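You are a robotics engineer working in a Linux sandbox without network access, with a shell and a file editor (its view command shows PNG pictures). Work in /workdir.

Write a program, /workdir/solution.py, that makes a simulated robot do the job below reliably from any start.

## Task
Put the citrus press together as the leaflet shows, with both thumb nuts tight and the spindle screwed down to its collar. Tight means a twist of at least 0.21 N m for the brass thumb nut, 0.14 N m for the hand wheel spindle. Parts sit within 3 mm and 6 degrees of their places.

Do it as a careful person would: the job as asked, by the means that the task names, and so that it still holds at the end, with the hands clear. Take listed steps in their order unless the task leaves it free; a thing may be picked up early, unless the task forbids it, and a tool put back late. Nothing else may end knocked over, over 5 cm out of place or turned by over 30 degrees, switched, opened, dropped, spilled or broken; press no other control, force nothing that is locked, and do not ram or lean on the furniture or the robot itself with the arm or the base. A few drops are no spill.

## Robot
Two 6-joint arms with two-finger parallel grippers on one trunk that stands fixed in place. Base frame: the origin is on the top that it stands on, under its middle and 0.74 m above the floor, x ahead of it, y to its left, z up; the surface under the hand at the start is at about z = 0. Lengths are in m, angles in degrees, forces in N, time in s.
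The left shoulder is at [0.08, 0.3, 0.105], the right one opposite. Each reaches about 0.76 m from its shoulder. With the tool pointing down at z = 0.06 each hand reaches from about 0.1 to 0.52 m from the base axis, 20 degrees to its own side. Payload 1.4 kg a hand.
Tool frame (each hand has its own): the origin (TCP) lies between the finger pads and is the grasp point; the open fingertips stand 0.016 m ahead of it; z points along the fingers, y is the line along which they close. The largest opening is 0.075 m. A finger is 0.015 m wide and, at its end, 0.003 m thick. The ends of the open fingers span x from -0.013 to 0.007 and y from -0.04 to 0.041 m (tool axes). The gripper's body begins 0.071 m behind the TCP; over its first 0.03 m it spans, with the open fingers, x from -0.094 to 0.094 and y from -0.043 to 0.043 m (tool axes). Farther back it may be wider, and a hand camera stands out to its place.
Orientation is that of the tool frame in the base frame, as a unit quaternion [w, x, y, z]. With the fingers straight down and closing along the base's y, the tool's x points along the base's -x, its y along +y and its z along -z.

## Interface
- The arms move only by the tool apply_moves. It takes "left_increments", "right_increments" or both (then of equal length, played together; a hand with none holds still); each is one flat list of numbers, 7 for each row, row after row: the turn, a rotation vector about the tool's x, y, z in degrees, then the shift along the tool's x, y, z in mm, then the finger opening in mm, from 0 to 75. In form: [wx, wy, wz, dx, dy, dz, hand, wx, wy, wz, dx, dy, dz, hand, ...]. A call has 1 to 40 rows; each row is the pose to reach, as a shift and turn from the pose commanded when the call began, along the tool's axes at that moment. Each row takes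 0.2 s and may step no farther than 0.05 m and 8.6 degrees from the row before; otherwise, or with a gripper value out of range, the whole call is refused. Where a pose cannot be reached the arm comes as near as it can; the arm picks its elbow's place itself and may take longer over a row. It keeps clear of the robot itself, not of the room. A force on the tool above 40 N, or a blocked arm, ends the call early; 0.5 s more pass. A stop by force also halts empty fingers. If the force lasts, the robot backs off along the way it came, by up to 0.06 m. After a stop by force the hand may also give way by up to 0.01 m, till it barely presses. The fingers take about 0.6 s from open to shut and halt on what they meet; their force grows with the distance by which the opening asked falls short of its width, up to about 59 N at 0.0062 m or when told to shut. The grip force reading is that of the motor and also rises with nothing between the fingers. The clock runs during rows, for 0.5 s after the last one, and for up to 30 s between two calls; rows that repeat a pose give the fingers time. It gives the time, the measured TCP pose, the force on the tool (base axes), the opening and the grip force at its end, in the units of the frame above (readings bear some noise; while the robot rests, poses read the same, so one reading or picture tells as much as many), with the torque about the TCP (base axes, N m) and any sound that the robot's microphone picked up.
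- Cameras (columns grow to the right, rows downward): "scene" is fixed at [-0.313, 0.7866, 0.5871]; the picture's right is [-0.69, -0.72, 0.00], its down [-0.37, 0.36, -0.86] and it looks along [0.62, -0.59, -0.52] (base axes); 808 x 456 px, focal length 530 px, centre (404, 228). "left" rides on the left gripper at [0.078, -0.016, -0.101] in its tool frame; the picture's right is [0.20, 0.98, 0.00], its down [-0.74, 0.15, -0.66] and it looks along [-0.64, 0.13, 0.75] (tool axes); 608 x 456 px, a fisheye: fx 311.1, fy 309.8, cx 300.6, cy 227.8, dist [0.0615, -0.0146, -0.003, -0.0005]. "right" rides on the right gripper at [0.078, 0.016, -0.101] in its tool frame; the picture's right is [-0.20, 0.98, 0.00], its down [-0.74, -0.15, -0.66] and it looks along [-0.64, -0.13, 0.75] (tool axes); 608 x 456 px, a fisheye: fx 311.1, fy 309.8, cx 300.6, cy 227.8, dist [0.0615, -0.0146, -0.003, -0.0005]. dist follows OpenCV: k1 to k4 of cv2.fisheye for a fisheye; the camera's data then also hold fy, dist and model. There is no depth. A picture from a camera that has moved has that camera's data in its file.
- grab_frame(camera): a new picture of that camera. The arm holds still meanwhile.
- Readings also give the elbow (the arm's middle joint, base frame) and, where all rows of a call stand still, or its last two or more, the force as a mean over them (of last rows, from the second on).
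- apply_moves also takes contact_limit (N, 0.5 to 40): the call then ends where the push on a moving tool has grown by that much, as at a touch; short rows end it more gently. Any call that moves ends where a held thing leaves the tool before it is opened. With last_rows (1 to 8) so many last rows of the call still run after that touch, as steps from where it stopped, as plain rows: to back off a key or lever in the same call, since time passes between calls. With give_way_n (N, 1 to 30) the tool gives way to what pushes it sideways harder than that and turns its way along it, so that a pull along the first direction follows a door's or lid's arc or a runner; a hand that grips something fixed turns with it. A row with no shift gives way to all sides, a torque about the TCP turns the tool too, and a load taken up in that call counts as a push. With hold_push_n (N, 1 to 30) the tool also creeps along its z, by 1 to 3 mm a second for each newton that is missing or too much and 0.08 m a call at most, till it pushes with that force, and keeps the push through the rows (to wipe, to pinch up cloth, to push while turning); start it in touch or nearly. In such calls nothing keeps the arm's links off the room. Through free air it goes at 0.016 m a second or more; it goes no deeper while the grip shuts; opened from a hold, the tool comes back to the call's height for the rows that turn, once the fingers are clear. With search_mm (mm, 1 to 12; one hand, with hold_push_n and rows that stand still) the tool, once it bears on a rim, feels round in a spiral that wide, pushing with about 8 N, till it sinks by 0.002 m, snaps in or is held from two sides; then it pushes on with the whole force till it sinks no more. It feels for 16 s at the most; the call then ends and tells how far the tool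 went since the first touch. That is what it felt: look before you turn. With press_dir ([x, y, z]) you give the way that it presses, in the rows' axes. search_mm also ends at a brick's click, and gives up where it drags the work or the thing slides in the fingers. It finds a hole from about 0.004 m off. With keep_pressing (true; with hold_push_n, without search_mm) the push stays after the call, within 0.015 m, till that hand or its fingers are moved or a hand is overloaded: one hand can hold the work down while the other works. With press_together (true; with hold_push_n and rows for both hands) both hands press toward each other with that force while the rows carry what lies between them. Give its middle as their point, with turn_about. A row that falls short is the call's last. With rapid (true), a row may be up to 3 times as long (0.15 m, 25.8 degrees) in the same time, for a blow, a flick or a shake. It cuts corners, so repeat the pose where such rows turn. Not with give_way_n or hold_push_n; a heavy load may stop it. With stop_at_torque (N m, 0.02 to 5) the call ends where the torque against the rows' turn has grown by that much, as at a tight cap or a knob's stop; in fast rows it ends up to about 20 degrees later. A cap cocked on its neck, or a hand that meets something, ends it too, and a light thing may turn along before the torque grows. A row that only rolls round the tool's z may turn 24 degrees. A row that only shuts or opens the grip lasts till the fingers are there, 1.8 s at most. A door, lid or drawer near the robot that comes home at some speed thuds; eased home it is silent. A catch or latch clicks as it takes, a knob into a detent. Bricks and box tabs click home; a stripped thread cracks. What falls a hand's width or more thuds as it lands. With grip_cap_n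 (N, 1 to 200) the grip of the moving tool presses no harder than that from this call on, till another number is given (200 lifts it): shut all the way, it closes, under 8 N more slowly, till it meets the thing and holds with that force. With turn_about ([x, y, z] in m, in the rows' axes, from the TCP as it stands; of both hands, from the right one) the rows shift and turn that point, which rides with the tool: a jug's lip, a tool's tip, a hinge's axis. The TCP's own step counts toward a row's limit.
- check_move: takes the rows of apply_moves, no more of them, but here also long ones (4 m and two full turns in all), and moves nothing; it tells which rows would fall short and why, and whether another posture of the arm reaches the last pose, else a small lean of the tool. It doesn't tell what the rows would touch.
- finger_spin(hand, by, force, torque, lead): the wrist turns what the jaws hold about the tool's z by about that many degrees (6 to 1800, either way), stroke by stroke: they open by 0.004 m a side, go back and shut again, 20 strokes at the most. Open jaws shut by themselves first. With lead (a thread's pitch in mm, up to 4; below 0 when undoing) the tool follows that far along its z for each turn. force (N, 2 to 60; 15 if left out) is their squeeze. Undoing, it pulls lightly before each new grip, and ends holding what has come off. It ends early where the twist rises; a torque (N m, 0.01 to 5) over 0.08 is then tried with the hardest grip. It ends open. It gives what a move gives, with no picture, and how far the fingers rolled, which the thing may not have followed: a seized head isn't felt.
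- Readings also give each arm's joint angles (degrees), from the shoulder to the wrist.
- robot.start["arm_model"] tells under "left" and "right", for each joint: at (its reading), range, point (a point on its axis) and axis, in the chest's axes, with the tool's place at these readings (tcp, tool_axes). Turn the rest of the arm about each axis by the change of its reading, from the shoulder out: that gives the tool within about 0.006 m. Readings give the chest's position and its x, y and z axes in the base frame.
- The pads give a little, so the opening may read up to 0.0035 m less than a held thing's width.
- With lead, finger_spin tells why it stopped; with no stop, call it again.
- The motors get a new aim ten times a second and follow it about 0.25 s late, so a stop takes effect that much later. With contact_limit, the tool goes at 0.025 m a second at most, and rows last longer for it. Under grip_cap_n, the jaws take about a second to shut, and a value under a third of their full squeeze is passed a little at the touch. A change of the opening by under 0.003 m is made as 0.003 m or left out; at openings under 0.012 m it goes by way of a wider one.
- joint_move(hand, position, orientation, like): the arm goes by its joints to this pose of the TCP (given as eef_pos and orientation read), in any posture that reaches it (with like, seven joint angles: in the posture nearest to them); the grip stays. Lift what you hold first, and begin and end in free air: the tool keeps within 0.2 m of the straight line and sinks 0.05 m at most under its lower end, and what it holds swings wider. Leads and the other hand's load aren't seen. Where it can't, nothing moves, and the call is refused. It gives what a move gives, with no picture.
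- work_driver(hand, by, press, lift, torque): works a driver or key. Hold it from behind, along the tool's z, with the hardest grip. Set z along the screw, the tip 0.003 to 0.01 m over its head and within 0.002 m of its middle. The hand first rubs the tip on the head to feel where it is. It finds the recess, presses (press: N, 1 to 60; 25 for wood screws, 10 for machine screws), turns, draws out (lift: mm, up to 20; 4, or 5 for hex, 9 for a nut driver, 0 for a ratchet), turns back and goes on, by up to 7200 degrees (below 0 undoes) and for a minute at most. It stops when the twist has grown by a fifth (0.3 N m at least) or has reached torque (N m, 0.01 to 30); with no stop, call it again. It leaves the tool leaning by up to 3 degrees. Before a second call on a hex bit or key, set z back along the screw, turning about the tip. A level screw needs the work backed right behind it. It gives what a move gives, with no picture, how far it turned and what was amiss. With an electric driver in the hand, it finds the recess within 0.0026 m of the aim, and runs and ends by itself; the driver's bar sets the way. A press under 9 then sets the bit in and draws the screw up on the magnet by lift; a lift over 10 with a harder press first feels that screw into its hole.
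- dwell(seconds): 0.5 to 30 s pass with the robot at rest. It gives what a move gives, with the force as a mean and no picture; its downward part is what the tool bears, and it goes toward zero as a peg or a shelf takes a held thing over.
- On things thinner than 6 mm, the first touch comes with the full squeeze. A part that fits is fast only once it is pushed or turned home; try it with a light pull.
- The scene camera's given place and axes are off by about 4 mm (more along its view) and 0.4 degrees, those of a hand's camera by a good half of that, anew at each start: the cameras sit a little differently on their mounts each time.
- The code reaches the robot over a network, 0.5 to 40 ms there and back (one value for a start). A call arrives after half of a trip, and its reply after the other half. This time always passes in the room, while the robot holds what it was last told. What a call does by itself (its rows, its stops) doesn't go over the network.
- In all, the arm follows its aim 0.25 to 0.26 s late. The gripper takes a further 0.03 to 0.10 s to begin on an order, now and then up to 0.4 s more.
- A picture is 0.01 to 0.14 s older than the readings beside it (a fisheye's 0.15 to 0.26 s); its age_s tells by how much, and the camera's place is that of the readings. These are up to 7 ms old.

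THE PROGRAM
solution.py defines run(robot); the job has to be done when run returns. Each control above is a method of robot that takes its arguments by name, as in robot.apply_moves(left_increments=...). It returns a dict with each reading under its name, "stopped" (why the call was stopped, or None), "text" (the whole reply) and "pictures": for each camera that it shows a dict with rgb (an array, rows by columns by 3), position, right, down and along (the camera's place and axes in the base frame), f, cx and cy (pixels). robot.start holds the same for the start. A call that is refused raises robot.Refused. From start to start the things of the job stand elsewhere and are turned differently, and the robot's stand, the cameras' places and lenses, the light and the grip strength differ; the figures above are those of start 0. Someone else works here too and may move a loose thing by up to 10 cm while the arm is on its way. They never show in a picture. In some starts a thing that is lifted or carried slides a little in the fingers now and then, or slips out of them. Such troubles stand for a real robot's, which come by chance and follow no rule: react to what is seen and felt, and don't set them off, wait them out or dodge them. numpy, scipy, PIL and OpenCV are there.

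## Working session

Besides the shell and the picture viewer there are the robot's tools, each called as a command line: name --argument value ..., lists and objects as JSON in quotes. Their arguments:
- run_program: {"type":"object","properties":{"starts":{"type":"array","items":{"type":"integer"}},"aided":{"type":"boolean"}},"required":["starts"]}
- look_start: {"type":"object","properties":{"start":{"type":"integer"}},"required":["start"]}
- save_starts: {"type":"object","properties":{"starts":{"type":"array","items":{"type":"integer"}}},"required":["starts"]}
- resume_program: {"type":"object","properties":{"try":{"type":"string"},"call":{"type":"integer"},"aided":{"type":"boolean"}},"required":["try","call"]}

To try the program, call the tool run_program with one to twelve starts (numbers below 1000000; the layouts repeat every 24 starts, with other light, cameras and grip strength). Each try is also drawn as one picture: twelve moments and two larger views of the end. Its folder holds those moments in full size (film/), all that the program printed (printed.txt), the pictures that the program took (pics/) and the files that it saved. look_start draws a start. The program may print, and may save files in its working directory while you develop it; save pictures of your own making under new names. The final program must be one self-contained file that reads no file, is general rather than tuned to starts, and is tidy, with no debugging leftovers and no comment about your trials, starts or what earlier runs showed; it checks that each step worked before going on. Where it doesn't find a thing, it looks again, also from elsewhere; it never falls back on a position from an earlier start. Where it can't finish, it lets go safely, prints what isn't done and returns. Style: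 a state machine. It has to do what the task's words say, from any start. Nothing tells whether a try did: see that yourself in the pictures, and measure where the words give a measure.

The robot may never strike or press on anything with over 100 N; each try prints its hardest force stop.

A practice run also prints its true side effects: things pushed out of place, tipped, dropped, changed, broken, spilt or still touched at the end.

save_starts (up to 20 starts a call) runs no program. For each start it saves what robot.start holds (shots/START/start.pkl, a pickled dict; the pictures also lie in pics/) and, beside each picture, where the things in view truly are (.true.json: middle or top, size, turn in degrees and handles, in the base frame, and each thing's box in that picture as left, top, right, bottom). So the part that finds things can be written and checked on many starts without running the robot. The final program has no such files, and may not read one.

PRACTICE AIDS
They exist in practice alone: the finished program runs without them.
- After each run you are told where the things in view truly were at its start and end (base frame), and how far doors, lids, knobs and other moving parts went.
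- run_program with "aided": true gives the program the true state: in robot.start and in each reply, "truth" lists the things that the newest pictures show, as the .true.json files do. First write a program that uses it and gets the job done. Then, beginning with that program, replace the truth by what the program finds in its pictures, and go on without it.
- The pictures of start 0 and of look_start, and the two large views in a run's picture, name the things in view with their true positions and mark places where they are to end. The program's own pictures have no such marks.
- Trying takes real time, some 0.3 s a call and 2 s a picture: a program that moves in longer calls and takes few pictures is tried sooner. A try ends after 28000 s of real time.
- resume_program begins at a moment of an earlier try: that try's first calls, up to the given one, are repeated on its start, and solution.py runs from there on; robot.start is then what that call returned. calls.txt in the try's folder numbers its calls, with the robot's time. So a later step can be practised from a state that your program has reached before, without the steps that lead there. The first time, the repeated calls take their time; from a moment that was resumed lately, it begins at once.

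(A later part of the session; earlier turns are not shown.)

run_program --starts '[24,25,26,27,28,29,30,31,32,33,34,41]' --aided true

```text
start 24: the program ran to its end; ended at 1754 s after 664 calls; force stops 0; side effects: none; picture: runs/018_start24/film.png
truly, at the start (base frame, m): press base middle [0.307, 0.029, 0.121], turned -95.0 degrees; steel juice cup middle [0.166, 0.151, 0.025], turned 4.0 degrees; yellow pulp sieve middle [0.282, 0.266, 0.013], turned -61.0 degrees; funnel cradle middle [0.167, 0.446, 0.006], turned -10.0 degrees; press funnel middle [0.138, -0.082, 0.022], turned -130.0 degrees; orange reamer cone middle [0.458, 0.072, 0.021], turned -145.0 degrees; press dome middle [0.346, -0.336, 0.029], turned 41.0 degrees; green yoke middle [0.417, 0.273, 0.007], turned -109.0 degrees; long black sleeve middle [0.419, -0.08, 0.055], turned -89.0 degrees; long black sleeve middle [0.42, -0.132, 0.055], turned -89.0 degrees; hand wheel spindle middle [0.22, -0.296, 0.016], turned -31.0 degrees; brass thumb nut middle [0.125, 0.09, 0.008], turned 0.0 degrees; brass thumb nut middle [0.589, 0.008, 0.008], turned 73.0 degrees; beech peg board middle [0.42, -0.142, 0.025], turned -89.0 degrees; leaflet middle [0.585, 0.399, 0.133], turned -93.0 degrees
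truly, at the end (base frame, m): press base middle [0.307, 0.029, 0.121], turned -95.0 degrees; steel juice cup middle [0.306, 0.028, 0.043], turned -136.0 degrees; yellow pulp sieve middle [0.307, 0.03, 0.067], turned -82.0 degrees; funnel cradle middle [0.307, 0.028, 0.118], turned -95.0 degrees; press funnel middle [0.307, 0.027, 0.118], turned -120.0 degrees; press dome middle [0.308, 0.027, 0.159], turned 97.0 degrees; green yoke middle [0.307, 0.03, 0.221], turned -95.0 degrees; long black sleeve middle [0.313, 0.101, 0.169], turned -35.0 degrees; long black sleeve middle [0.3, -0.043, 0.169], turned -124.0 degrees; hand wheel spindle middle [0.307, 0.03, 0.229], turned 53.0 degrees; brass thumb nut middle [0.313, 0.101, 0.236], turned -13.0 degrees; brass thumb nut middle [0.3, -0.043, 0.236], turned 34.0 degrees
The right arm finds no free way to draw in.
The left arm finds no free way to draw in.
The left arm finds no free way to draw in.
The right arm finds no free way to draw in.
Looking again for the dome.
reach: the left arm was stopped (left hand out of reach, approached as far as the arm can: row 2 (row 2: the arm would meet the robot's body; short by 0.003 m and 0.0 degrees))
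Looking again for the spindle.
The press is put together.
time 1754 cpu 91 left []

start 25: the program ran to its end; ended at 1945 s after 714 calls; force stops 0; side effects: none; picture: runs/018_start25/film.png
truly, at the start (base frame, m): press base middle [0.434, 0.142, 0.121], turned -13.0 degrees; steel juice cup middle [0.218, 0.3, 0.025], turned 153.0 degrees; yellow pulp sieve middle [0.155, 0.162, 0.013], turned -33.0 degrees; funnel cradle middle [0.335, 0.364, 0.006], turned 79.0 degrees; press funnel middle [0.272, 0.2, 0.022], turned 7.0 degrees; orange reamer cone middle [0.193, 0.061, 0.021], turned 148.0 degrees; press dome middle [0.28, -0.277, 0.029], turned 61.0 degrees; green yoke middle [0.434, 0.544, 0.007], turned -92.0 degrees; long black sleeve middle [0.488, -0.038, 0.055], turned -108.0 degrees; long black sleeve middle [0.472, -0.088, 0.055], turned -108.0 degrees; hand wheel spindle middle [0.315, 0.01, 0.016], turned -124.0 degrees; brass thumb nut middle [0.327, -0.115, 0.008], turned 162.0 degrees; brass thumb nut middle [0.087, 0.001, 0.008], turned 86.0 degrees; beech peg board middle [0.469, -0.097, 0.025], turned -108.0 degrees; leaflet middle [0.587, 0.456, 0.133], turned -91.0 degrees
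truly, at the end (base frame, m): press base middle [0.316, 0.003, 0.121], turned -124.0 degrees; funnel cradle middle [0.317, 0.003, 0.118], turned -124.0 degrees; press funnel middle [0.315, 0.002, 0.118], turned -79.0 degrees; orange reamer cone middle [0.315, 0.001, 0.147], turned 142.0 degrees; press dome middle [0.314, 0.001, 0.159], turned -4.0 degrees; green yoke middle [0.316, 0.003, 0.221], turned 56.0 degrees; long black sleeve middle [0.356, 0.062, 0.169], turned 176.0 degrees; long black sleeve middle [0.276, -0.057, 0.169], turned -168.0 degrees; hand wheel spindle middle [0.316, 0.003, 0.229], turned -131.0 degrees; brass thumb nut middle [0.356, 0.062, 0.236], turned 105.0 degrees; brass thumb nut middle [0.276, -0.057, 0.236], turned 83.0 degrees
The right arm finds no free way to draw in.
The left arm finds no free way to draw in.
The left arm finds no free way to draw in.
The right arm finds no free way to draw in.
grasp: the right arm was stopped (stopped in row 8 (right hand): the held thing left the tool; the commanded pose is now the measured one)
Looking again for the dome.
Looking again for the nut.
finish: the left arm was stopped (stopped in row 11 (left hand): the held thing left the tool; the commanded pose is now the measured one)
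The press is put together.
time 1945 cpu 86 left []

start 26: the program ran to its end; ended at 851 s after 284 calls; force stops 0; side effects: none; picture: runs/018_start26/film.png
truly, at the start (base frame, m): press base middle [0.246, 0.007, 0.121], turned -180.0 degrees; steel juice cup middle [0.187, 0.243, 0.025], turned -99.0 degrees; yellow pulp sieve middle [0.201, 0.368, 0.013], turned 15.0 degrees; funnel cradle middle [0.32, 0.323, 0.006], turned -88.0 degrees; press funnel middle [0.292, -0.126, 0.022], turned -63.0 degrees; press dome middle [0.247, -0.274, 0.029], turned 121.0 degrees; green yoke middle [0.426, 0.382, 0.007], turned 97.0 degrees; long black sleeve middle [0.404, -0.034, 0.055], turned -95.0 degrees; long black sleeve middle [0.4, -0.086, 0.055], turned -95.0 degrees; hand wheel spindle middle [0.463, 0.098, 0.016], turned 85.0 degrees; brass thumb nut middle [0.269, 0.105, 0.008], turned -91.0 degrees; brass thumb nut middle [0.498, 0.0, 0.008], turned 57.0 degrees; leaflet middle [0.569, 0.351, 0.133], turned -91.0 degrees; beech peg board middle [0.399, -0.096, 0.025], turned -95.0 degrees
truly, at the end (base frame, m): press base middle [0.246, 0.007, 0.121], turned -180.0 degrees; steel juice cup middle [0.25, 0.289, 0.027], turned -54.0 degrees; yellow pulp sieve middle [0.201, 0.368, 0.013], turned 15.0 degrees; funnel cradle middle [0.32, 0.323, 0.006], turned -88.0 degrees; press funnel middle [0.292, -0.126, 0.022], turned -63.0 degrees; orange reamer cone middle [0.014, -0.126, 0.021], turned 92.0 degrees; press dome middle [0.247, -0.274, 0.029], turned 121.0 degrees; green yoke middle [0.426, 0.382, 0.007], turned 97.0 degrees; long black sleeve middle [0.404, -0.034, 0.055], turned -95.0 degrees; long black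 sleeve middle [0.4, -0.086, 0.055], turned -95.0 degrees; hand wheel spindle middle [0.463, 0.098, 0.016], turned 85.0 degrees; brass thumb nut middle [0.269, 0.105, 0.008], turned -91.0 degrees; brass thumb nut middle [0.498, 0.0, 0.008], turned 57.0 degrees
The right arm finds no free way to draw in.
The left arm finds no free way to draw in.
The left arm finds no free way to draw in.
The right arm finds no free way to draw in.
grasp: the right arm was stopped (stopped in row 14 (right hand): the held thing left the tool; the commanded pose is now the measured one)
Looking again for the cup.
Looking again for the cup.
search: the cup is not to be found
search: the cup is not to be found
search: the cup is not to be found
search: the cup is not to be found
search: the cup is not to be found
Not done: cup, sieve, cradle, funnel, cone, dome, sleeve, sleeve, yoke, nut, nut, spindle
time 851 cpu 128 left ['cup', 'sieve']

start 27: the program ran to its end; ended at 2039 s after 779 calls; force stops 0; side effects: none; picture: runs/018_start27/film.png
truly, at the start (base frame, m): press base middle [0.324, -0.065, 0.121], turned 95.0 degrees; steel juice cup middle [0.17, -0.054, 0.025], turned 85.0 degrees; yellow pulp sieve middle [0.168, 0.095, 0.013], turned -14.0 degrees; funnel cradle middle [0.291, 0.157, 0.006], turned -99.0 degrees; press funnel middle [0.165, -0.193, 0.022], turned 168.0 degrees; orange reamer cone middle [0.375, -0.276, 0.021], turned -68.0 degrees; press dome middle [0.214, -0.526, 0.029], turned 4.0 degrees; green yoke middle [0.439, 0.122, 0.007], turned 88.0 degrees; long black sleeve middle [0.482, -0.326, 0.055], turned -98.0 degrees; hand wheel spindle middle [0.534, -0.496, 0.016], turned -6.0 degrees; brass thumb nut middle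 [0.339, -0.471, 0.008], turned -29.0 degrees; brass thumb nut middle [0.518, -0.157, 0.008], turned 140.0 degrees; beech peg board middle [0.473, -0.388, 0.025], turned -98.0 degrees; leaflet middle [0.589, 0.17, 0.133], turned -90.0 degrees; gold top knob middle [0.42, 0.545, 0.022], turned 90.0 degrees; green tasting glass middle [0.33, 0.575, 0.033], turned 90.0 degrees
truly, at the end (base frame, m): press base middle [0.351, -0.066, 0.121], turned 30.0 degrees; steel juice cup middle [0.352, -0.067, 0.043], turned 168.0 degrees; yellow pulp sieve middle [0.351, -0.067, 0.067], turned -126.0 degrees; funnel cradle middle [0.351, -0.066, 0.118], turned -151.0 degrees; press funnel middle [0.351, -0.065, 0.118], turned 172.0 degrees; orange reamer cone middle [0.351, -0.066, 0.147], turned -38.0 degrees; press dome middle [0.351, -0.066, 0.159], turned 6.0 degrees; green yoke middle [0.35, -0.066, 0.221], turned 30.0 degrees; long black sleeve middle [0.413, -0.029, 0.169], turned -45.0 degrees; long black sleeve middle [0.288, -0.101, 0.169], turned -60.0 degrees; hand wheel spindle middle [0.35, -0.066, 0.232], turned -4.0 degrees; brass thumb nut middle [0.413, -0.03, 0.236], turned -64.0 degrees; brass thumb nut middle [0.288, -0.102, 0.236], turned 97.0 degrees
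The right arm finds no free way to draw in.
The left arm finds no free way to draw in.
The left arm finds no free way to draw in.
The right arm finds no free way to draw in.
Looking again for the yoke.
screw: the spindle does not show on its thread
screw: the spindle does not show on its thread
tighten: the left arm was stopped (stopped in row 3 (left hand): the held thing left the tool; the commanded pose is now the measured one)
take_up: the spindle does not show on its thread
take_up: the spindle does not show on its thread
take_up: the spindle does not show on its thread
take_up: the spindle does not show on its thread
tighten: the right arm was stopped (stopped in row 1 (right hand): the held thing left the tool; the commanded pose is now the measured one)
Not done: spindle
time 2039 cpu 92 left ['spindle']

start 28: the program ran to its end; ended at 1881 s after 679 calls; force stops 0; side effects: none; picture: runs/018_start28/film.png
truly, at the start (base frame, m): press base middle [0.428, 0.25, 0.121], turned 168.0 degrees; steel juice cup middle [0.37, 0.088, 0.025], turned 137.0 degrees; yellow pulp sieve middle [0.488, 0.486, 0.013], turned 64.0 degrees; funnel cradle middle [0.601, 0.391, 0.006], turned -130.0 degrees; press funnel middle [0.193, 0.034, 0.022], turned 139.0 degrees; orange reamer cone middle [0.53, 0.006, 0.021], turned 26.0 degrees; press dome middle [0.056, -0.109, 0.029], turned 132.0 degrees; green yoke middle [0.677, 0.263, 0.007], turned -151.0 degrees; long black sleeve middle [0.341, -0.035, 0.055], turned -125.0 degrees; long black sleeve middle [0.311, -0.077, 0.055], turned -125.0 degrees; hand wheel spindle middle [0.355, -0.157, 0.016], turned -84.0 degrees; brass thumb nut middle [0.075, 0.157, 0.008], turned -73.0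 degrees; brass thumb nut middle [0.297, 0.146, 0.008], turned 9.0 degrees; beech peg board middle [0.305, -0.085, 0.025], turned -125.0 degrees
truly, at the end (base frame, m): press base middle [0.428, 0.251, 0.121], turned 168.0 degrees; steel juice cup middle [0.428, 0.252, 0.043], turned -41.0 degrees; yellow pulp sieve middle [0.428, 0.25, 0.067], turned -115.0 degrees; funnel cradle middle [0.428, 0.25, 0.118], turned 167.0 degrees; press funnel middle [0.428, 0.25, 0.118], turned 127.0 degrees; orange reamer cone middle [0.427, 0.251, 0.147], turned 97.0 degrees; press dome middle [0.426, 0.249, 0.159], turned -60.0 degrees; green yoke middle [0.428, 0.25, 0.221], turned 168.0 degrees; long black sleeve middle [0.498, 0.235, 0.169], turned -133.0 degrees; long black sleeve middle [0.357, 0.266, 0.169], turned -141.0 degrees; hand wheel spindle middle [0.428, 0.25, 0.229], turned -133.0 degrees; brass thumb nut middle [0.498, 0.235, 0.236], turned 179.0 degrees; brass thumb nut middle [0.358, 0.266, 0.236], turned -5.0 degrees
The right arm finds no free way to draw in.
The left arm finds no free way to draw in.
The left arm finds no free way to draw in.
The right arm finds no free way to draw in.
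The press is put together.
time 1880 cpu 102 left []

start 29: the program ran to its end; ended at 362 s after 155 calls; force stops 0; side effects: none; picture: runs/018_start29/film.png
truly, at the start (base frame, m): press base middle [0.486, 0.036, 0.121], turned -34.0 degrees; steel juice cup middle [0.299, 0.143, 0.025], turned 115.0 degrees; yellow pulp sieve middle [0.551, 0.172, 0.013], turned 148.0 degrees; funnel cradle middle [0.58, 0.374, 0.006], turned -111.0 degrees; press funnel middle [0.366, 0.317, 0.022], turned -17.0 degrees; orange reamer cone middle [0.047, 0.101, 0.021], turned 168.0 degrees; press dome middle [0.335, -0.08, 0.029], turned -169.0 degrees; green yoke middle [0.671, 0.273, 0.007], turned -126.0 degrees; long black sleeve middle [0.241, 0.066, 0.055], turned -113.0 degrees; long black sleeve middle [0.221, 0.018, 0.055], turned -113.0 degrees; hand wheel spindle middle [0.248, -0.175, 0.016], turned -29.0 degrees; brass thumb nut middle [0.068, -0.169, 0.008], turned -45.0 degrees; brass thumb nut middle [0.425, -0.063, 0.008], turned -116.0 degrees; beech peg board middle [0.217, 0.009, 0.025], turned -113.0 degrees; leaflet middle [0.808, 0.186, 0.133], turned -137.0 degrees
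truly, at the end (base frame, m): press base middle [0.486, 0.036, 0.121], turned -34.0 degrees; steel juice cup middle [0.486, 0.037, 0.043], turned 51.0 degrees; yellow pulp sieve middle [0.486, 0.036, 0.067], turned 85.0 degrees; funnel cradle middle [0.58, 0.374, 0.006], turned -111.0 degrees; press funnel middle [0.366, 0.317, 0.022], turned -17.0 degrees; orange reamer cone middle [0.047, 0.101, 0.021], turned 168.0 degrees; press dome middle [0.335, -0.08, 0.029], turned -169.0 degrees; green yoke middle [0.671, 0.273, 0.007], turned -126.0 degrees; long black sleeve middle [0.241, 0.066, 0.055], turned -113.0 degrees; long black sleeve middle [0.221, 0.018, 0.055], turned -113.0 degrees; hand wheel spindle middle [0.248, -0.175, 0.016], turned -29.0 degrees; brass thumb nut middle [0.068, -0.169, 0.008], turned -45.0 degrees; brass thumb nut middle [0.425, -0.063, 0.008], turned -116.0 degrees
The right arm finds no free way to draw in.
The left arm finds no free way to draw in.
The left arm finds no free way to draw in.
The right arm finds no free way to draw in.
Looking again for the cradle.
Looking again for the cradle.
Looking again for the cradle.
Looking again for the cradle.
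Looking again for the cradle.
Looking again for the cradle.
Looking again for the cradle.
Looking again for the cradle.
Not done: cradle, funnel, cone, dome, sleeve, sleeve, yoke, nut, nut, spindle
time 362 cpu 74 left ['cradle', 'funnel']

start 30: the program ran to its end; ended at 635 s after 304 calls; force stops 0; side effects: none; picture: runs/018_start30/film.png
truly, at the start (base frame, m): press base middle [0.317, 0.231, 0.121], turned -104.0 degrees; steel juice cup middle [0.174, 0.331, 0.025], turned -154.0 degrees; yellow pulp sieve middle [0.137, 0.448, 0.013], turned 107.0 degrees; funnel cradle middle [0.33, 0.44, 0.006], turned -90.0 degrees; press funnel middle [0.143, 0.008, 0.022], turned 20.0 degrees; orange reamer cone middle [0.072, -0.097, 0.021], turned -83.0 degrees; press dome middle [0.299, 0.049, 0.029], turned -80.0 degrees; green yoke middle [0.41, 0.471, 0.007], turned -87.0 degrees; long black sleeve middle [0.539, 0.076, 0.055], turned -119.0 degrees; long black sleeve middle [0.514, 0.03, 0.055], turned -119.0 degrees; hand wheel spindle middle [0.328, -0.26, 0.016], turned -60.0 degrees; brass thumb nut middle [0.293, -0.138, 0.008], turned -54.0 degrees; brass thumb nut middle [0.491, 0.163, 0.008], turned -151.0 degrees; leaflet middle [0.564, 0.422, 0.133], turned -93.0 degrees; beech peg board middle [0.509, 0.022, 0.025], turned -119.0 degrees
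truly, at the end (base frame, m): press base middle [0.317, 0.231, 0.121], turned -104.0 degrees; steel juice cup middle [0.317, 0.23, 0.043], turned 139.0 degrees; yellow pulp sieve middle [0.318, 0.231, 0.067], turned -12.0 degrees; funnel cradle middle [0.317, 0.23, 0.118], turned -104.0 degrees; press funnel middle [0.317, 0.231, 0.118], turned 94.0 degrees; press dome middle [0.315, 0.231, 0.159], turned -34.0 degrees; green yoke middle [0.121, 0.076, 0.007], turned -77.0 degrees; long black sleeve middle [0.299, 0.161, 0.169], turned -149.0 degrees; long black sleeve middle [0.335, 0.3, 0.169], turned -142.0 degrees; hand wheel spindle middle [0.328, -0.26, 0.016], turned -60.0 degrees; brass thumb nut middle [0.293, -0.138, 0.008], turned -54.0 degrees; brass thumb nut middle [0.491, 0.163, 0.008], turned -151.0 degrees
The right arm finds no free way to draw in.
The left arm finds no free way to draw in.
The left arm finds no free way to draw in.
The right arm finds no free way to draw in.
line_up: the left arm cannot reach there
deliver: the left hand finds no way there for the yoke
deliver: the left hand finds no way there for the yoke
deliver: the left hand finds no way there for the yoke
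deliver: the left hand finds no way there for the yoke
deliver: the left hand finds no way there for the yoke
grasp: the left arm was stopped (stopped in row 10 (left hand): the held thing left the tool; the commanded pose is now the measured one)
Looking again for the yoke.
Not done: yoke, nut, nut, spindle
time 634 cpu 68 left ['yoke', 'nut']

start 31: the program ran to its end; ended at 1734 s after 666 calls; force stops 0; side effects: none; picture: runs/018_start31/film.png
truly, at the start (base frame, m): press base middle [0.311, 0.098, 0.121], turned -89.0 degrees; steel juice cup middle [0.19, 0.216, 0.025], turned 135.0 degrees; yellow pulp sieve middle [0.199, 0.473, 0.013], turned 37.0 degrees; funnel cradle middle [0.353, 0.351, 0.006], turned -92.0 degrees; press funnel middle [0.543, -0.075, 0.022], turned -45.0 degrees; press dome middle [0.277, -0.399, 0.029], turned 151.0 degrees; green yoke middle [0.451, 0.444, 0.007], turned 93.0 degrees; long black sleeve middle [0.364, -0.131, 0.055], turned -80.0 degrees; long black sleeve middle [0.373, -0.182, 0.055], turned -80.0 degrees; hand wheel spindle middle [0.44, 0.041, 0.016], turned -11.0 degrees; brass thumb nut middle [0.213, 0.036, 0.008], turned -8.0 degrees; brass thumb nut middle [0.232, -0.269, 0.008], turned 24.0 degrees; beech peg board middle [0.374, -0.192, 0.025], turned -80.0 degrees; leaflet middle [0.587, 0.355, 0.133], turned -90.0 degrees
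truly, at the end (base frame, m): press base middle [0.311, 0.098, 0.121], turned -89.0 degrees; steel juice cup middle [0.311, 0.098, 0.043], turned 113.0 degrees; yellow pulp sieve middle [0.31, 0.098, 0.067], turned -45.0 degrees; funnel cradle middle [0.31, 0.098, 0.118], turned -90.0 degrees; press funnel middle [0.309, 0.098, 0.118], turned 60.0 degrees; press dome middle [0.307, 0.097, 0.159], turned -103.0 degrees; green yoke middle [0.311, 0.099, 0.221], turned 90.0 degrees; long black sleeve middle [0.309, 0.17, 0.169], turned -49.0 degrees; long black sleeve middle [0.311, 0.026, 0.169], turned 24.0 degrees; hand wheel spindle middle [0.311, 0.099, 0.229], turned -8.0 degrees; brass thumb nut middle [0.31, 0.17, 0.236], turned 0.0 degrees; brass thumb nut middle [0.311, 0.026, 0.236], turned 55.0 degrees
The right arm finds no free way to draw in.
The left arm finds no free way to draw in.
The left arm finds no free way to draw in.
The right arm finds no free way to draw in.
Looking again for the spindle.
The press is put together.
time 1734 cpu 85 left []

start 32: the program ran to its end; ended at 1648 s after 597 calls; force stops 0; side effects: none; picture: runs/018_start32/film.png
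truly, at the start (base frame, m): press base middle [0.372, 0.182, 0.121], turned -90.0 degrees; steel juice cup middle [0.27, 0.344, 0.025], turned -161.0 degrees; yellow pulp sieve middle [0.223, 0.12, 0.013], turned -11.0 degrees; funnel cradle middle [0.096, 0.498, 0.006], turned -5.0 degrees; press funnel middle [0.23, 0.229, 0.022], turned -123.0 degrees; orange reamer cone middle [0.243, -0.113, 0.021], turned 74.0 degrees; press dome middle [0.356, -0.257, 0.029], turned -106.0 degrees; green yoke middle [0.387, 0.492, 0.007], turned -82.0 degrees; long black sleeve middle [0.457, 0.029, 0.055], turned -94.0 degrees; long black sleeve middle [0.453, -0.023, 0.055], turned -94.0 degrees; hand wheel spindle middle [0.515, -0.017, 0.015], turned -174.0 degrees; brass thumb nut middle [0.179, 0.023, 0.008], turned -18.0 degrees; brass thumb nut middle [0.257, -0.031, 0.008], turned -173.0 degrees; leaflet middle [0.561, 0.502, 0.133], turned -88.0 degrees; beech peg board middle [0.452, -0.032, 0.025], turned -94.0 degrees
truly, at the end (base frame, m): press base middle [0.371, 0.182, 0.121], turned -90.0 degrees; steel juice cup middle [0.371, 0.182, 0.043], turned -124.0 degrees; yellow pulp sieve middle [0.372, 0.181, 0.067], turned 93.0 degrees; funnel cradle middle [0.371, 0.182, 0.118], turned -90.0 degrees; press funnel middle [0.371, 0.182, 0.118], turned -177.0 degrees; press dome middle [0.369, 0.182, 0.159], turned -53.0 degrees; green yoke middle [0.371, 0.181, 0.221], turned -90.0 degrees; long black sleeve middle [0.371, 0.254, 0.169], turned -8.0 degrees; long black sleeve middle [0.371, 0.11, 0.169], turned -38.0 degrees; hand wheel spindle middle [0.371, 0.181, 0.229], turned -75.0 degrees; brass thumb nut middle [0.371, 0.254, 0.236], turned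 109.0 degrees; brass thumb nut middle [0.371, 0.11, 0.236], turned 175.0 degrees
The right arm finds no free way to draw in.
The left arm finds no free way to draw in.
The left arm finds no free way to draw in.
The right arm finds no free way to draw in.
The press is put together.
time 1648 cpu 81 left []

start 33: the program ran to its end; ended at 998 s after 399 calls; force stops 2, the hardest at 40 N; side effects: cp nut1 is still touched; picture: runs/018_start33/film.png
truly, at the start (base frame, m): press base middle [0.35, 0.085, 0.121], turned -133.0 degrees; steel juice cup middle [0.432, -0.054, 0.025], turned 139.0 degrees; yellow pulp sieve middle [0.236, 0.185, 0.013], turned -132.0 degrees; funnel cradle middle [0.284, 0.405, 0.006], turned 37.0 degrees; press funnel middle [0.142, 0.112, 0.022], turned -57.0 degrees; orange reamer cone middle [0.194, 0.017, 0.021], turned 121.0 degrees; press dome middle [0.11, -0.117, 0.029], turned 124.0 degrees; green yoke middle [0.546, 0.255, 0.007], turned -149.0 degrees; long black sleeve middle [0.387, -0.171, 0.055], turned -163.0 degrees; long black sleeve middle [0.337, -0.186, 0.055], turned -163.0 degrees; hand wheel spindle middle [0.206, -0.214, 0.016], turned -94.0 degrees; brass thumb nut middle [-0.113, -0.091, 0.008], turned -31.0 degrees; brass thumb nut middle [0.296, 0.23, 0.008], turned -61.0 degrees; beech peg board middle [0.327, -0.188, 0.025], turned -163.0 degrees; leaflet middle [0.767, 0.161, 0.133], turned -130.0 degrees
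truly, at the end (base frame, m): press base middle [0.099, 0.575, 0.119], turned -47.0 degrees; steel juice cup middle [0.099, 0.574, 0.041], turned -113.0 degrees; yellow pulp sieve middle [0.097, 0.574, 0.065], turned -61.0 degrees; funnel cradle middle [0.099, 0.576, 0.116], turned 133.0 degrees; press funnel middle [0.099, 0.576, 0.116], turned -26.0 degrees; orange reamer cone middle [0.099, 0.578, 0.146], turned -120.0 degrees; press dome middle [0.098, 0.579, 0.157], turned -92.0 degrees; green yoke middle [0.098, 0.576, 0.219], turned -48.0 degrees; long black sleeve middle [0.049, 0.628, 0.165], turned -17.0 degrees; long black sleeve middle [0.147, 0.523, 0.169], turned -39.0 degrees; hand wheel spindle middle [0.206, -0.213, 0.016], turned -97.0 degrees; brass thumb nut middle [-0.113, -0.091, 0.008], turned -31.0 degrees; brass thumb nut middle [0.049, 0.63, 0.232], turned -28.0 degrees
t by 0.015 m and 2.0 degrees))
recover: the left arm was stopped (left hand out of reach, approached as far as the arm can: row 1 (row 1: joint 4 at its end (1 is at the shoulder); short by 0.015 m and 2.0 degrees))
recover: the left arm was stopped (left hand out of reach, approached as far as the arm can: row 1 (row 1: joint 4 at its end (1 is at the shoulder); short by 0.016 m and 2.0 degrees))
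recover: the left arm was stopped (left hand out of reach, approached as far as the arm can: row 1 (row 1: joint 4 at its end (1 is at the shoulder); short by 0.015 m and 2.0 degrees))
recover: the left arm was stopped (left hand out of reach, approached as far as the arm can: row 1 (row 1: joint 4 at its end (1 is at the shoulder); short by 0.015 m and 2.0 degrees))
recover: the left arm was stopped (left hand out of reach, approached as far as the arm can: row 1 (row 1: joint 4 at its end (1 is at the shoulder); short by 0.015 m and 2.0 degrees))
recover: the left arm was stopped (left hand out of reach, approached as far as the arm can: row 1 (row 1: joint 4 at its end (1 is at the shoulder); short by 0.015 m and 2.0 degrees))
recover: the left arm was stopped (left hand out of reach, approached as far as the arm can: row 1 (row 1: joint 4 at its end (1 is at the shoulder); short by 0.015 m and 2.0 degrees))
recover: the left arm was stopped (left hand out of reach, approached as far as the arm can: row 1 (row 1: joint 4 at its end (1 is at the shoulder); short by 0.015 m and 2.0 degrees))
recover: the left arm was stopped (left hand out of reach, approached as far as the arm can: row 1 (row 1: joint 4 at its end (1 is at the shoulder); short by 0.015 m and 2.0 degrees))
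recover: the left arm was stopped (left hand out of reach, approached as far as the arm can: row 1 (row 1: joint 4 at its end (1 is at the shoulder); short by 0.015 m and 2.0 degrees))
recover: the left arm was stopped (left hand out of reach, approached as far as the arm can: row 1 (row 1: joint 4 at its end (1 is at the shoulder); short by 0.015 m and 2.0 degrees))
recover: the left arm was stopped (left hand out of reach, approached as far as the arm can: row 1 (row 1: joint 4 at its end (1 is at the shoulder); short by 0.015 m and 2.0 degrees))
recover: the left arm was stopped (left hand out of reach, approached as far as the arm can: row 1 (row 1: joint 4 at its end (1 is at the shoulder); short by 0.015 m and 2.0 degrees))
Not done: nut, spindle
time 998 cpu 108 left ['nut', 'spindle']

start 34: the program ran to its end; ended at 1791 s after 677 calls; force stops 0; side effects: none; picture: runs/018_start34/film.png
truly, at the start (base frame, m): press base middle [0.344, -0.13, 0.121], turned 74.0 degrees; steel juice cup middle [0.13, -0.037, 0.025], turned 138.0 degrees; yellow pulp sieve middle [0.159, 0.135, 0.013], turned -31.0 degrees; funnel cradle middle [0.344, 0.173, 0.006], turned -83.0 degrees; press funnel middle [0.126, -0.42, 0.022], turned 63.0 degrees; orange reamer cone middle [0.421, -0.51, 0.021], turned 150.0 degrees; press dome middle [0.245, -0.521, 0.029], turned 122.0 degrees; green yoke middle [0.429, 0.104, 0.007], turned -88.0 degrees; long black sleeve middle [0.414, -0.298, 0.055], turned -106.0 degrees; long black sleeve middle [0.4, -0.348, 0.055], turned -106.0 degrees; hand wheel spindle middle [0.477, -0.277, 0.016], turned -136.0 degrees; brass thumb nut middle [0.295, -0.301, 0.008], turned 163.0 degrees; brass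 thumb nut middle [0.217, -0.349, 0.008], turned 115.0 degrees; beech peg board middle [0.397, -0.358, 0.025], turned -106.0 degrees; leaflet middle [0.579, 0.132, 0.133], turned -95.0 degrees; gold top knob middle [0.42, 0.545, 0.022], turned 90.0 degrees
truly, at the end (base frame, m): press base middle [0.344, -0.13, 0.121], turned 74.0 degrees; steel juice cup middle [0.343, -0.13, 0.043], turned 3.0 degrees; yellow pulp sieve middle [0.343, -0.129, 0.067], turned -99.0 degrees; funnel cradle middle [0.344, -0.129, 0.118], turned -106.0 degrees; press funnel middle [0.343, -0.129, 0.118], turned -144.0 degrees; press dome middle [0.342, -0.129, 0.159], turned -141.0 degrees; green yoke middle [0.343, -0.129, 0.221], turned -106.0 degrees; long black sleeve middle [0.323, -0.198, 0.169], turned -77.0 degrees; long black sleeve middle [0.363, -0.061, 0.169], turned -125.0 degrees; hand wheel spindle middle [0.343, -0.129, 0.229], turned -151.0 degrees; brass thumb nut middle [0.363, -0.06, 0.236], turned 150.0 degrees; brass thumb nut middle [0.324, -0.199, 0.236], turned -137.0 degrees; blue tasting glass middle [0.23, 0.575, 0.033], turned 90.0 degrees
The right arm finds no free way to draw in.
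The left arm finds no free way to draw in.
The left arm finds no free way to draw in.
The right arm finds no free way to draw in.
Looking again for the cradle.
The press is put together.
time 1791 cpu 85 left []

start 41: the program ran to its end; ended at 1885 s after 703 calls; force stops 0; side effects: none; picture: runs/018_start41/film.png
truly, at the start (base frame, m): press base middle [0.47, 0.178, 0.121], turned 122.0 degrees; steel juice cup middle [0.449, 0.483, 0.025], turned -4.0 degrees; yellow pulp sieve middle [0.394, 0.347, 0.013], turned 67.0 degrees; funnel cradle middle [0.575, 0.391, 0.006], turned -110.0 degrees; press funnel middle [0.245, 0.148, 0.022], turned 43.0 degrees; orange reamer cone middle [0.507, -0.036, 0.021], turned -59.0 degrees; press dome middle [0.156, 0.034, 0.029], turned -86.0 degrees; green yoke middle [0.669, 0.284, 0.007], turned 52.0 degrees; long black sleeve middle [0.296, -0.053, 0.055], turned -148.0 degrees; long black sleeve middle [0.252, -0.08, 0.055], turned -148.0 degrees; hand wheel spindle middle [0.113, -0.11, 0.016], turned -69.0 degrees; brass thumb nut middle [0.372, 0.08, 0.008], turned 102.0 degrees; brass thumb nut middle [0.329, 0.257, 0.008], turned -11.0 degrees; beech peg board middle [0.243, -0.085, 0.025], turned -148.0 degrees
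truly, at the end (base frame, m): press base middle [0.47, 0.178, 0.121], turned 122.0 degrees; steel juice cup middle [0.47, 0.178, 0.043], turned -29.0 degrees; yellow pulp sieve middle [0.47, 0.178, 0.067], turned 61.0 degrees; funnel cradle middle [0.47, 0.177, 0.118], turned -58.0 degrees; press funnel middle [0.469, 0.177, 0.118], turned -3.0 degrees; press dome middle [0.47, 0.177, 0.159], turned 51.0 degrees; green yoke middle [0.47, 0.178, 0.221], turned -58.0 degrees; long black sleeve middle [0.507, 0.117, 0.169], turned -134.0 degrees; long black sleeve middle [0.431, 0.239, 0.169], turned -155.0 degrees; hand wheel spindle middle [0.47, 0.178, 0.229], turned -170.0 degrees; brass thumb nut middle [0.432, 0.239, 0.236], turned 110.0 degrees; brass thumb nut middle [0.508, 0.117, 0.236], turned 26.0 degrees
The right arm finds no free way to draw in.
The left arm finds no free way to draw in.
The left arm finds no free way to draw in.
The right arm finds no free way to draw in.
grasp: the left arm was stopped (stopped in row 12 (left hand): the held thing left the tool; the commanded pose is now the measured one)
Looking again for the cup.
Looking again for the cup.
reach: the right hand finds no way there for the spindle
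reach: the left arm was stopped (stopped in row 8 (left hand): the arm was blocked (arm near the robot's body); the commanded pose is now the measured one)
The press is put together.
time 1885 cpu 151 left []
```

```bash
cd /workdir; cp -r src src_v8; wc -l src/*.py; ls runs | tail -15; ls dev
```

```text
    30 src/00_head.py
   230 src/10_geometry.py
   128 src/20_parts.py
   221 src/30_arm.py
   232 src/40_vision.py
   343 src/50_scene.py
   316 src/60_planner.py
   170 src/70_rig.py
    68 src/80_lookout.py
   621 src/90_job.py
  2359 total
017_start21
017_start22
017_start23
018_start24
018_start25
018_start26
018_start27
018_start28
018_start29
018_start30
018_start31
018_start32
018_start33
018_start34
018_start41
agr.py
ba.py
calls.py
camfit.py
cams.pkl
cent.py
conv.py
conv2.py
cuts.py
cuts2.py
det.py
dims.pkl
dims.py
dims2.py
ed.py
em2.py
em3.py
em4.py
em5.py
errmodel.py
fake.py
fake2.py
feas.py
fit0.py
g1.py
hooks.py
hz.py
jl.py
kin.py
lay.py
layouts.pkl
lays.py
lib0.py
mask_left.png
mask_right.png
mklay.py
off.py
plan0.py
probe.py
probe2.py
probe3.py
probe4.py
probe5.py
prof.py
see.py
show.py
sp0.py
spd.py
spd2.py
st.py
survey_opt.py
t1.py
t2.py
t3.py
t4.py
t5.py
t6.py
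t7.py
t8.py
vis0.py
x1.py
x2.py
x3.py
xs.py
```

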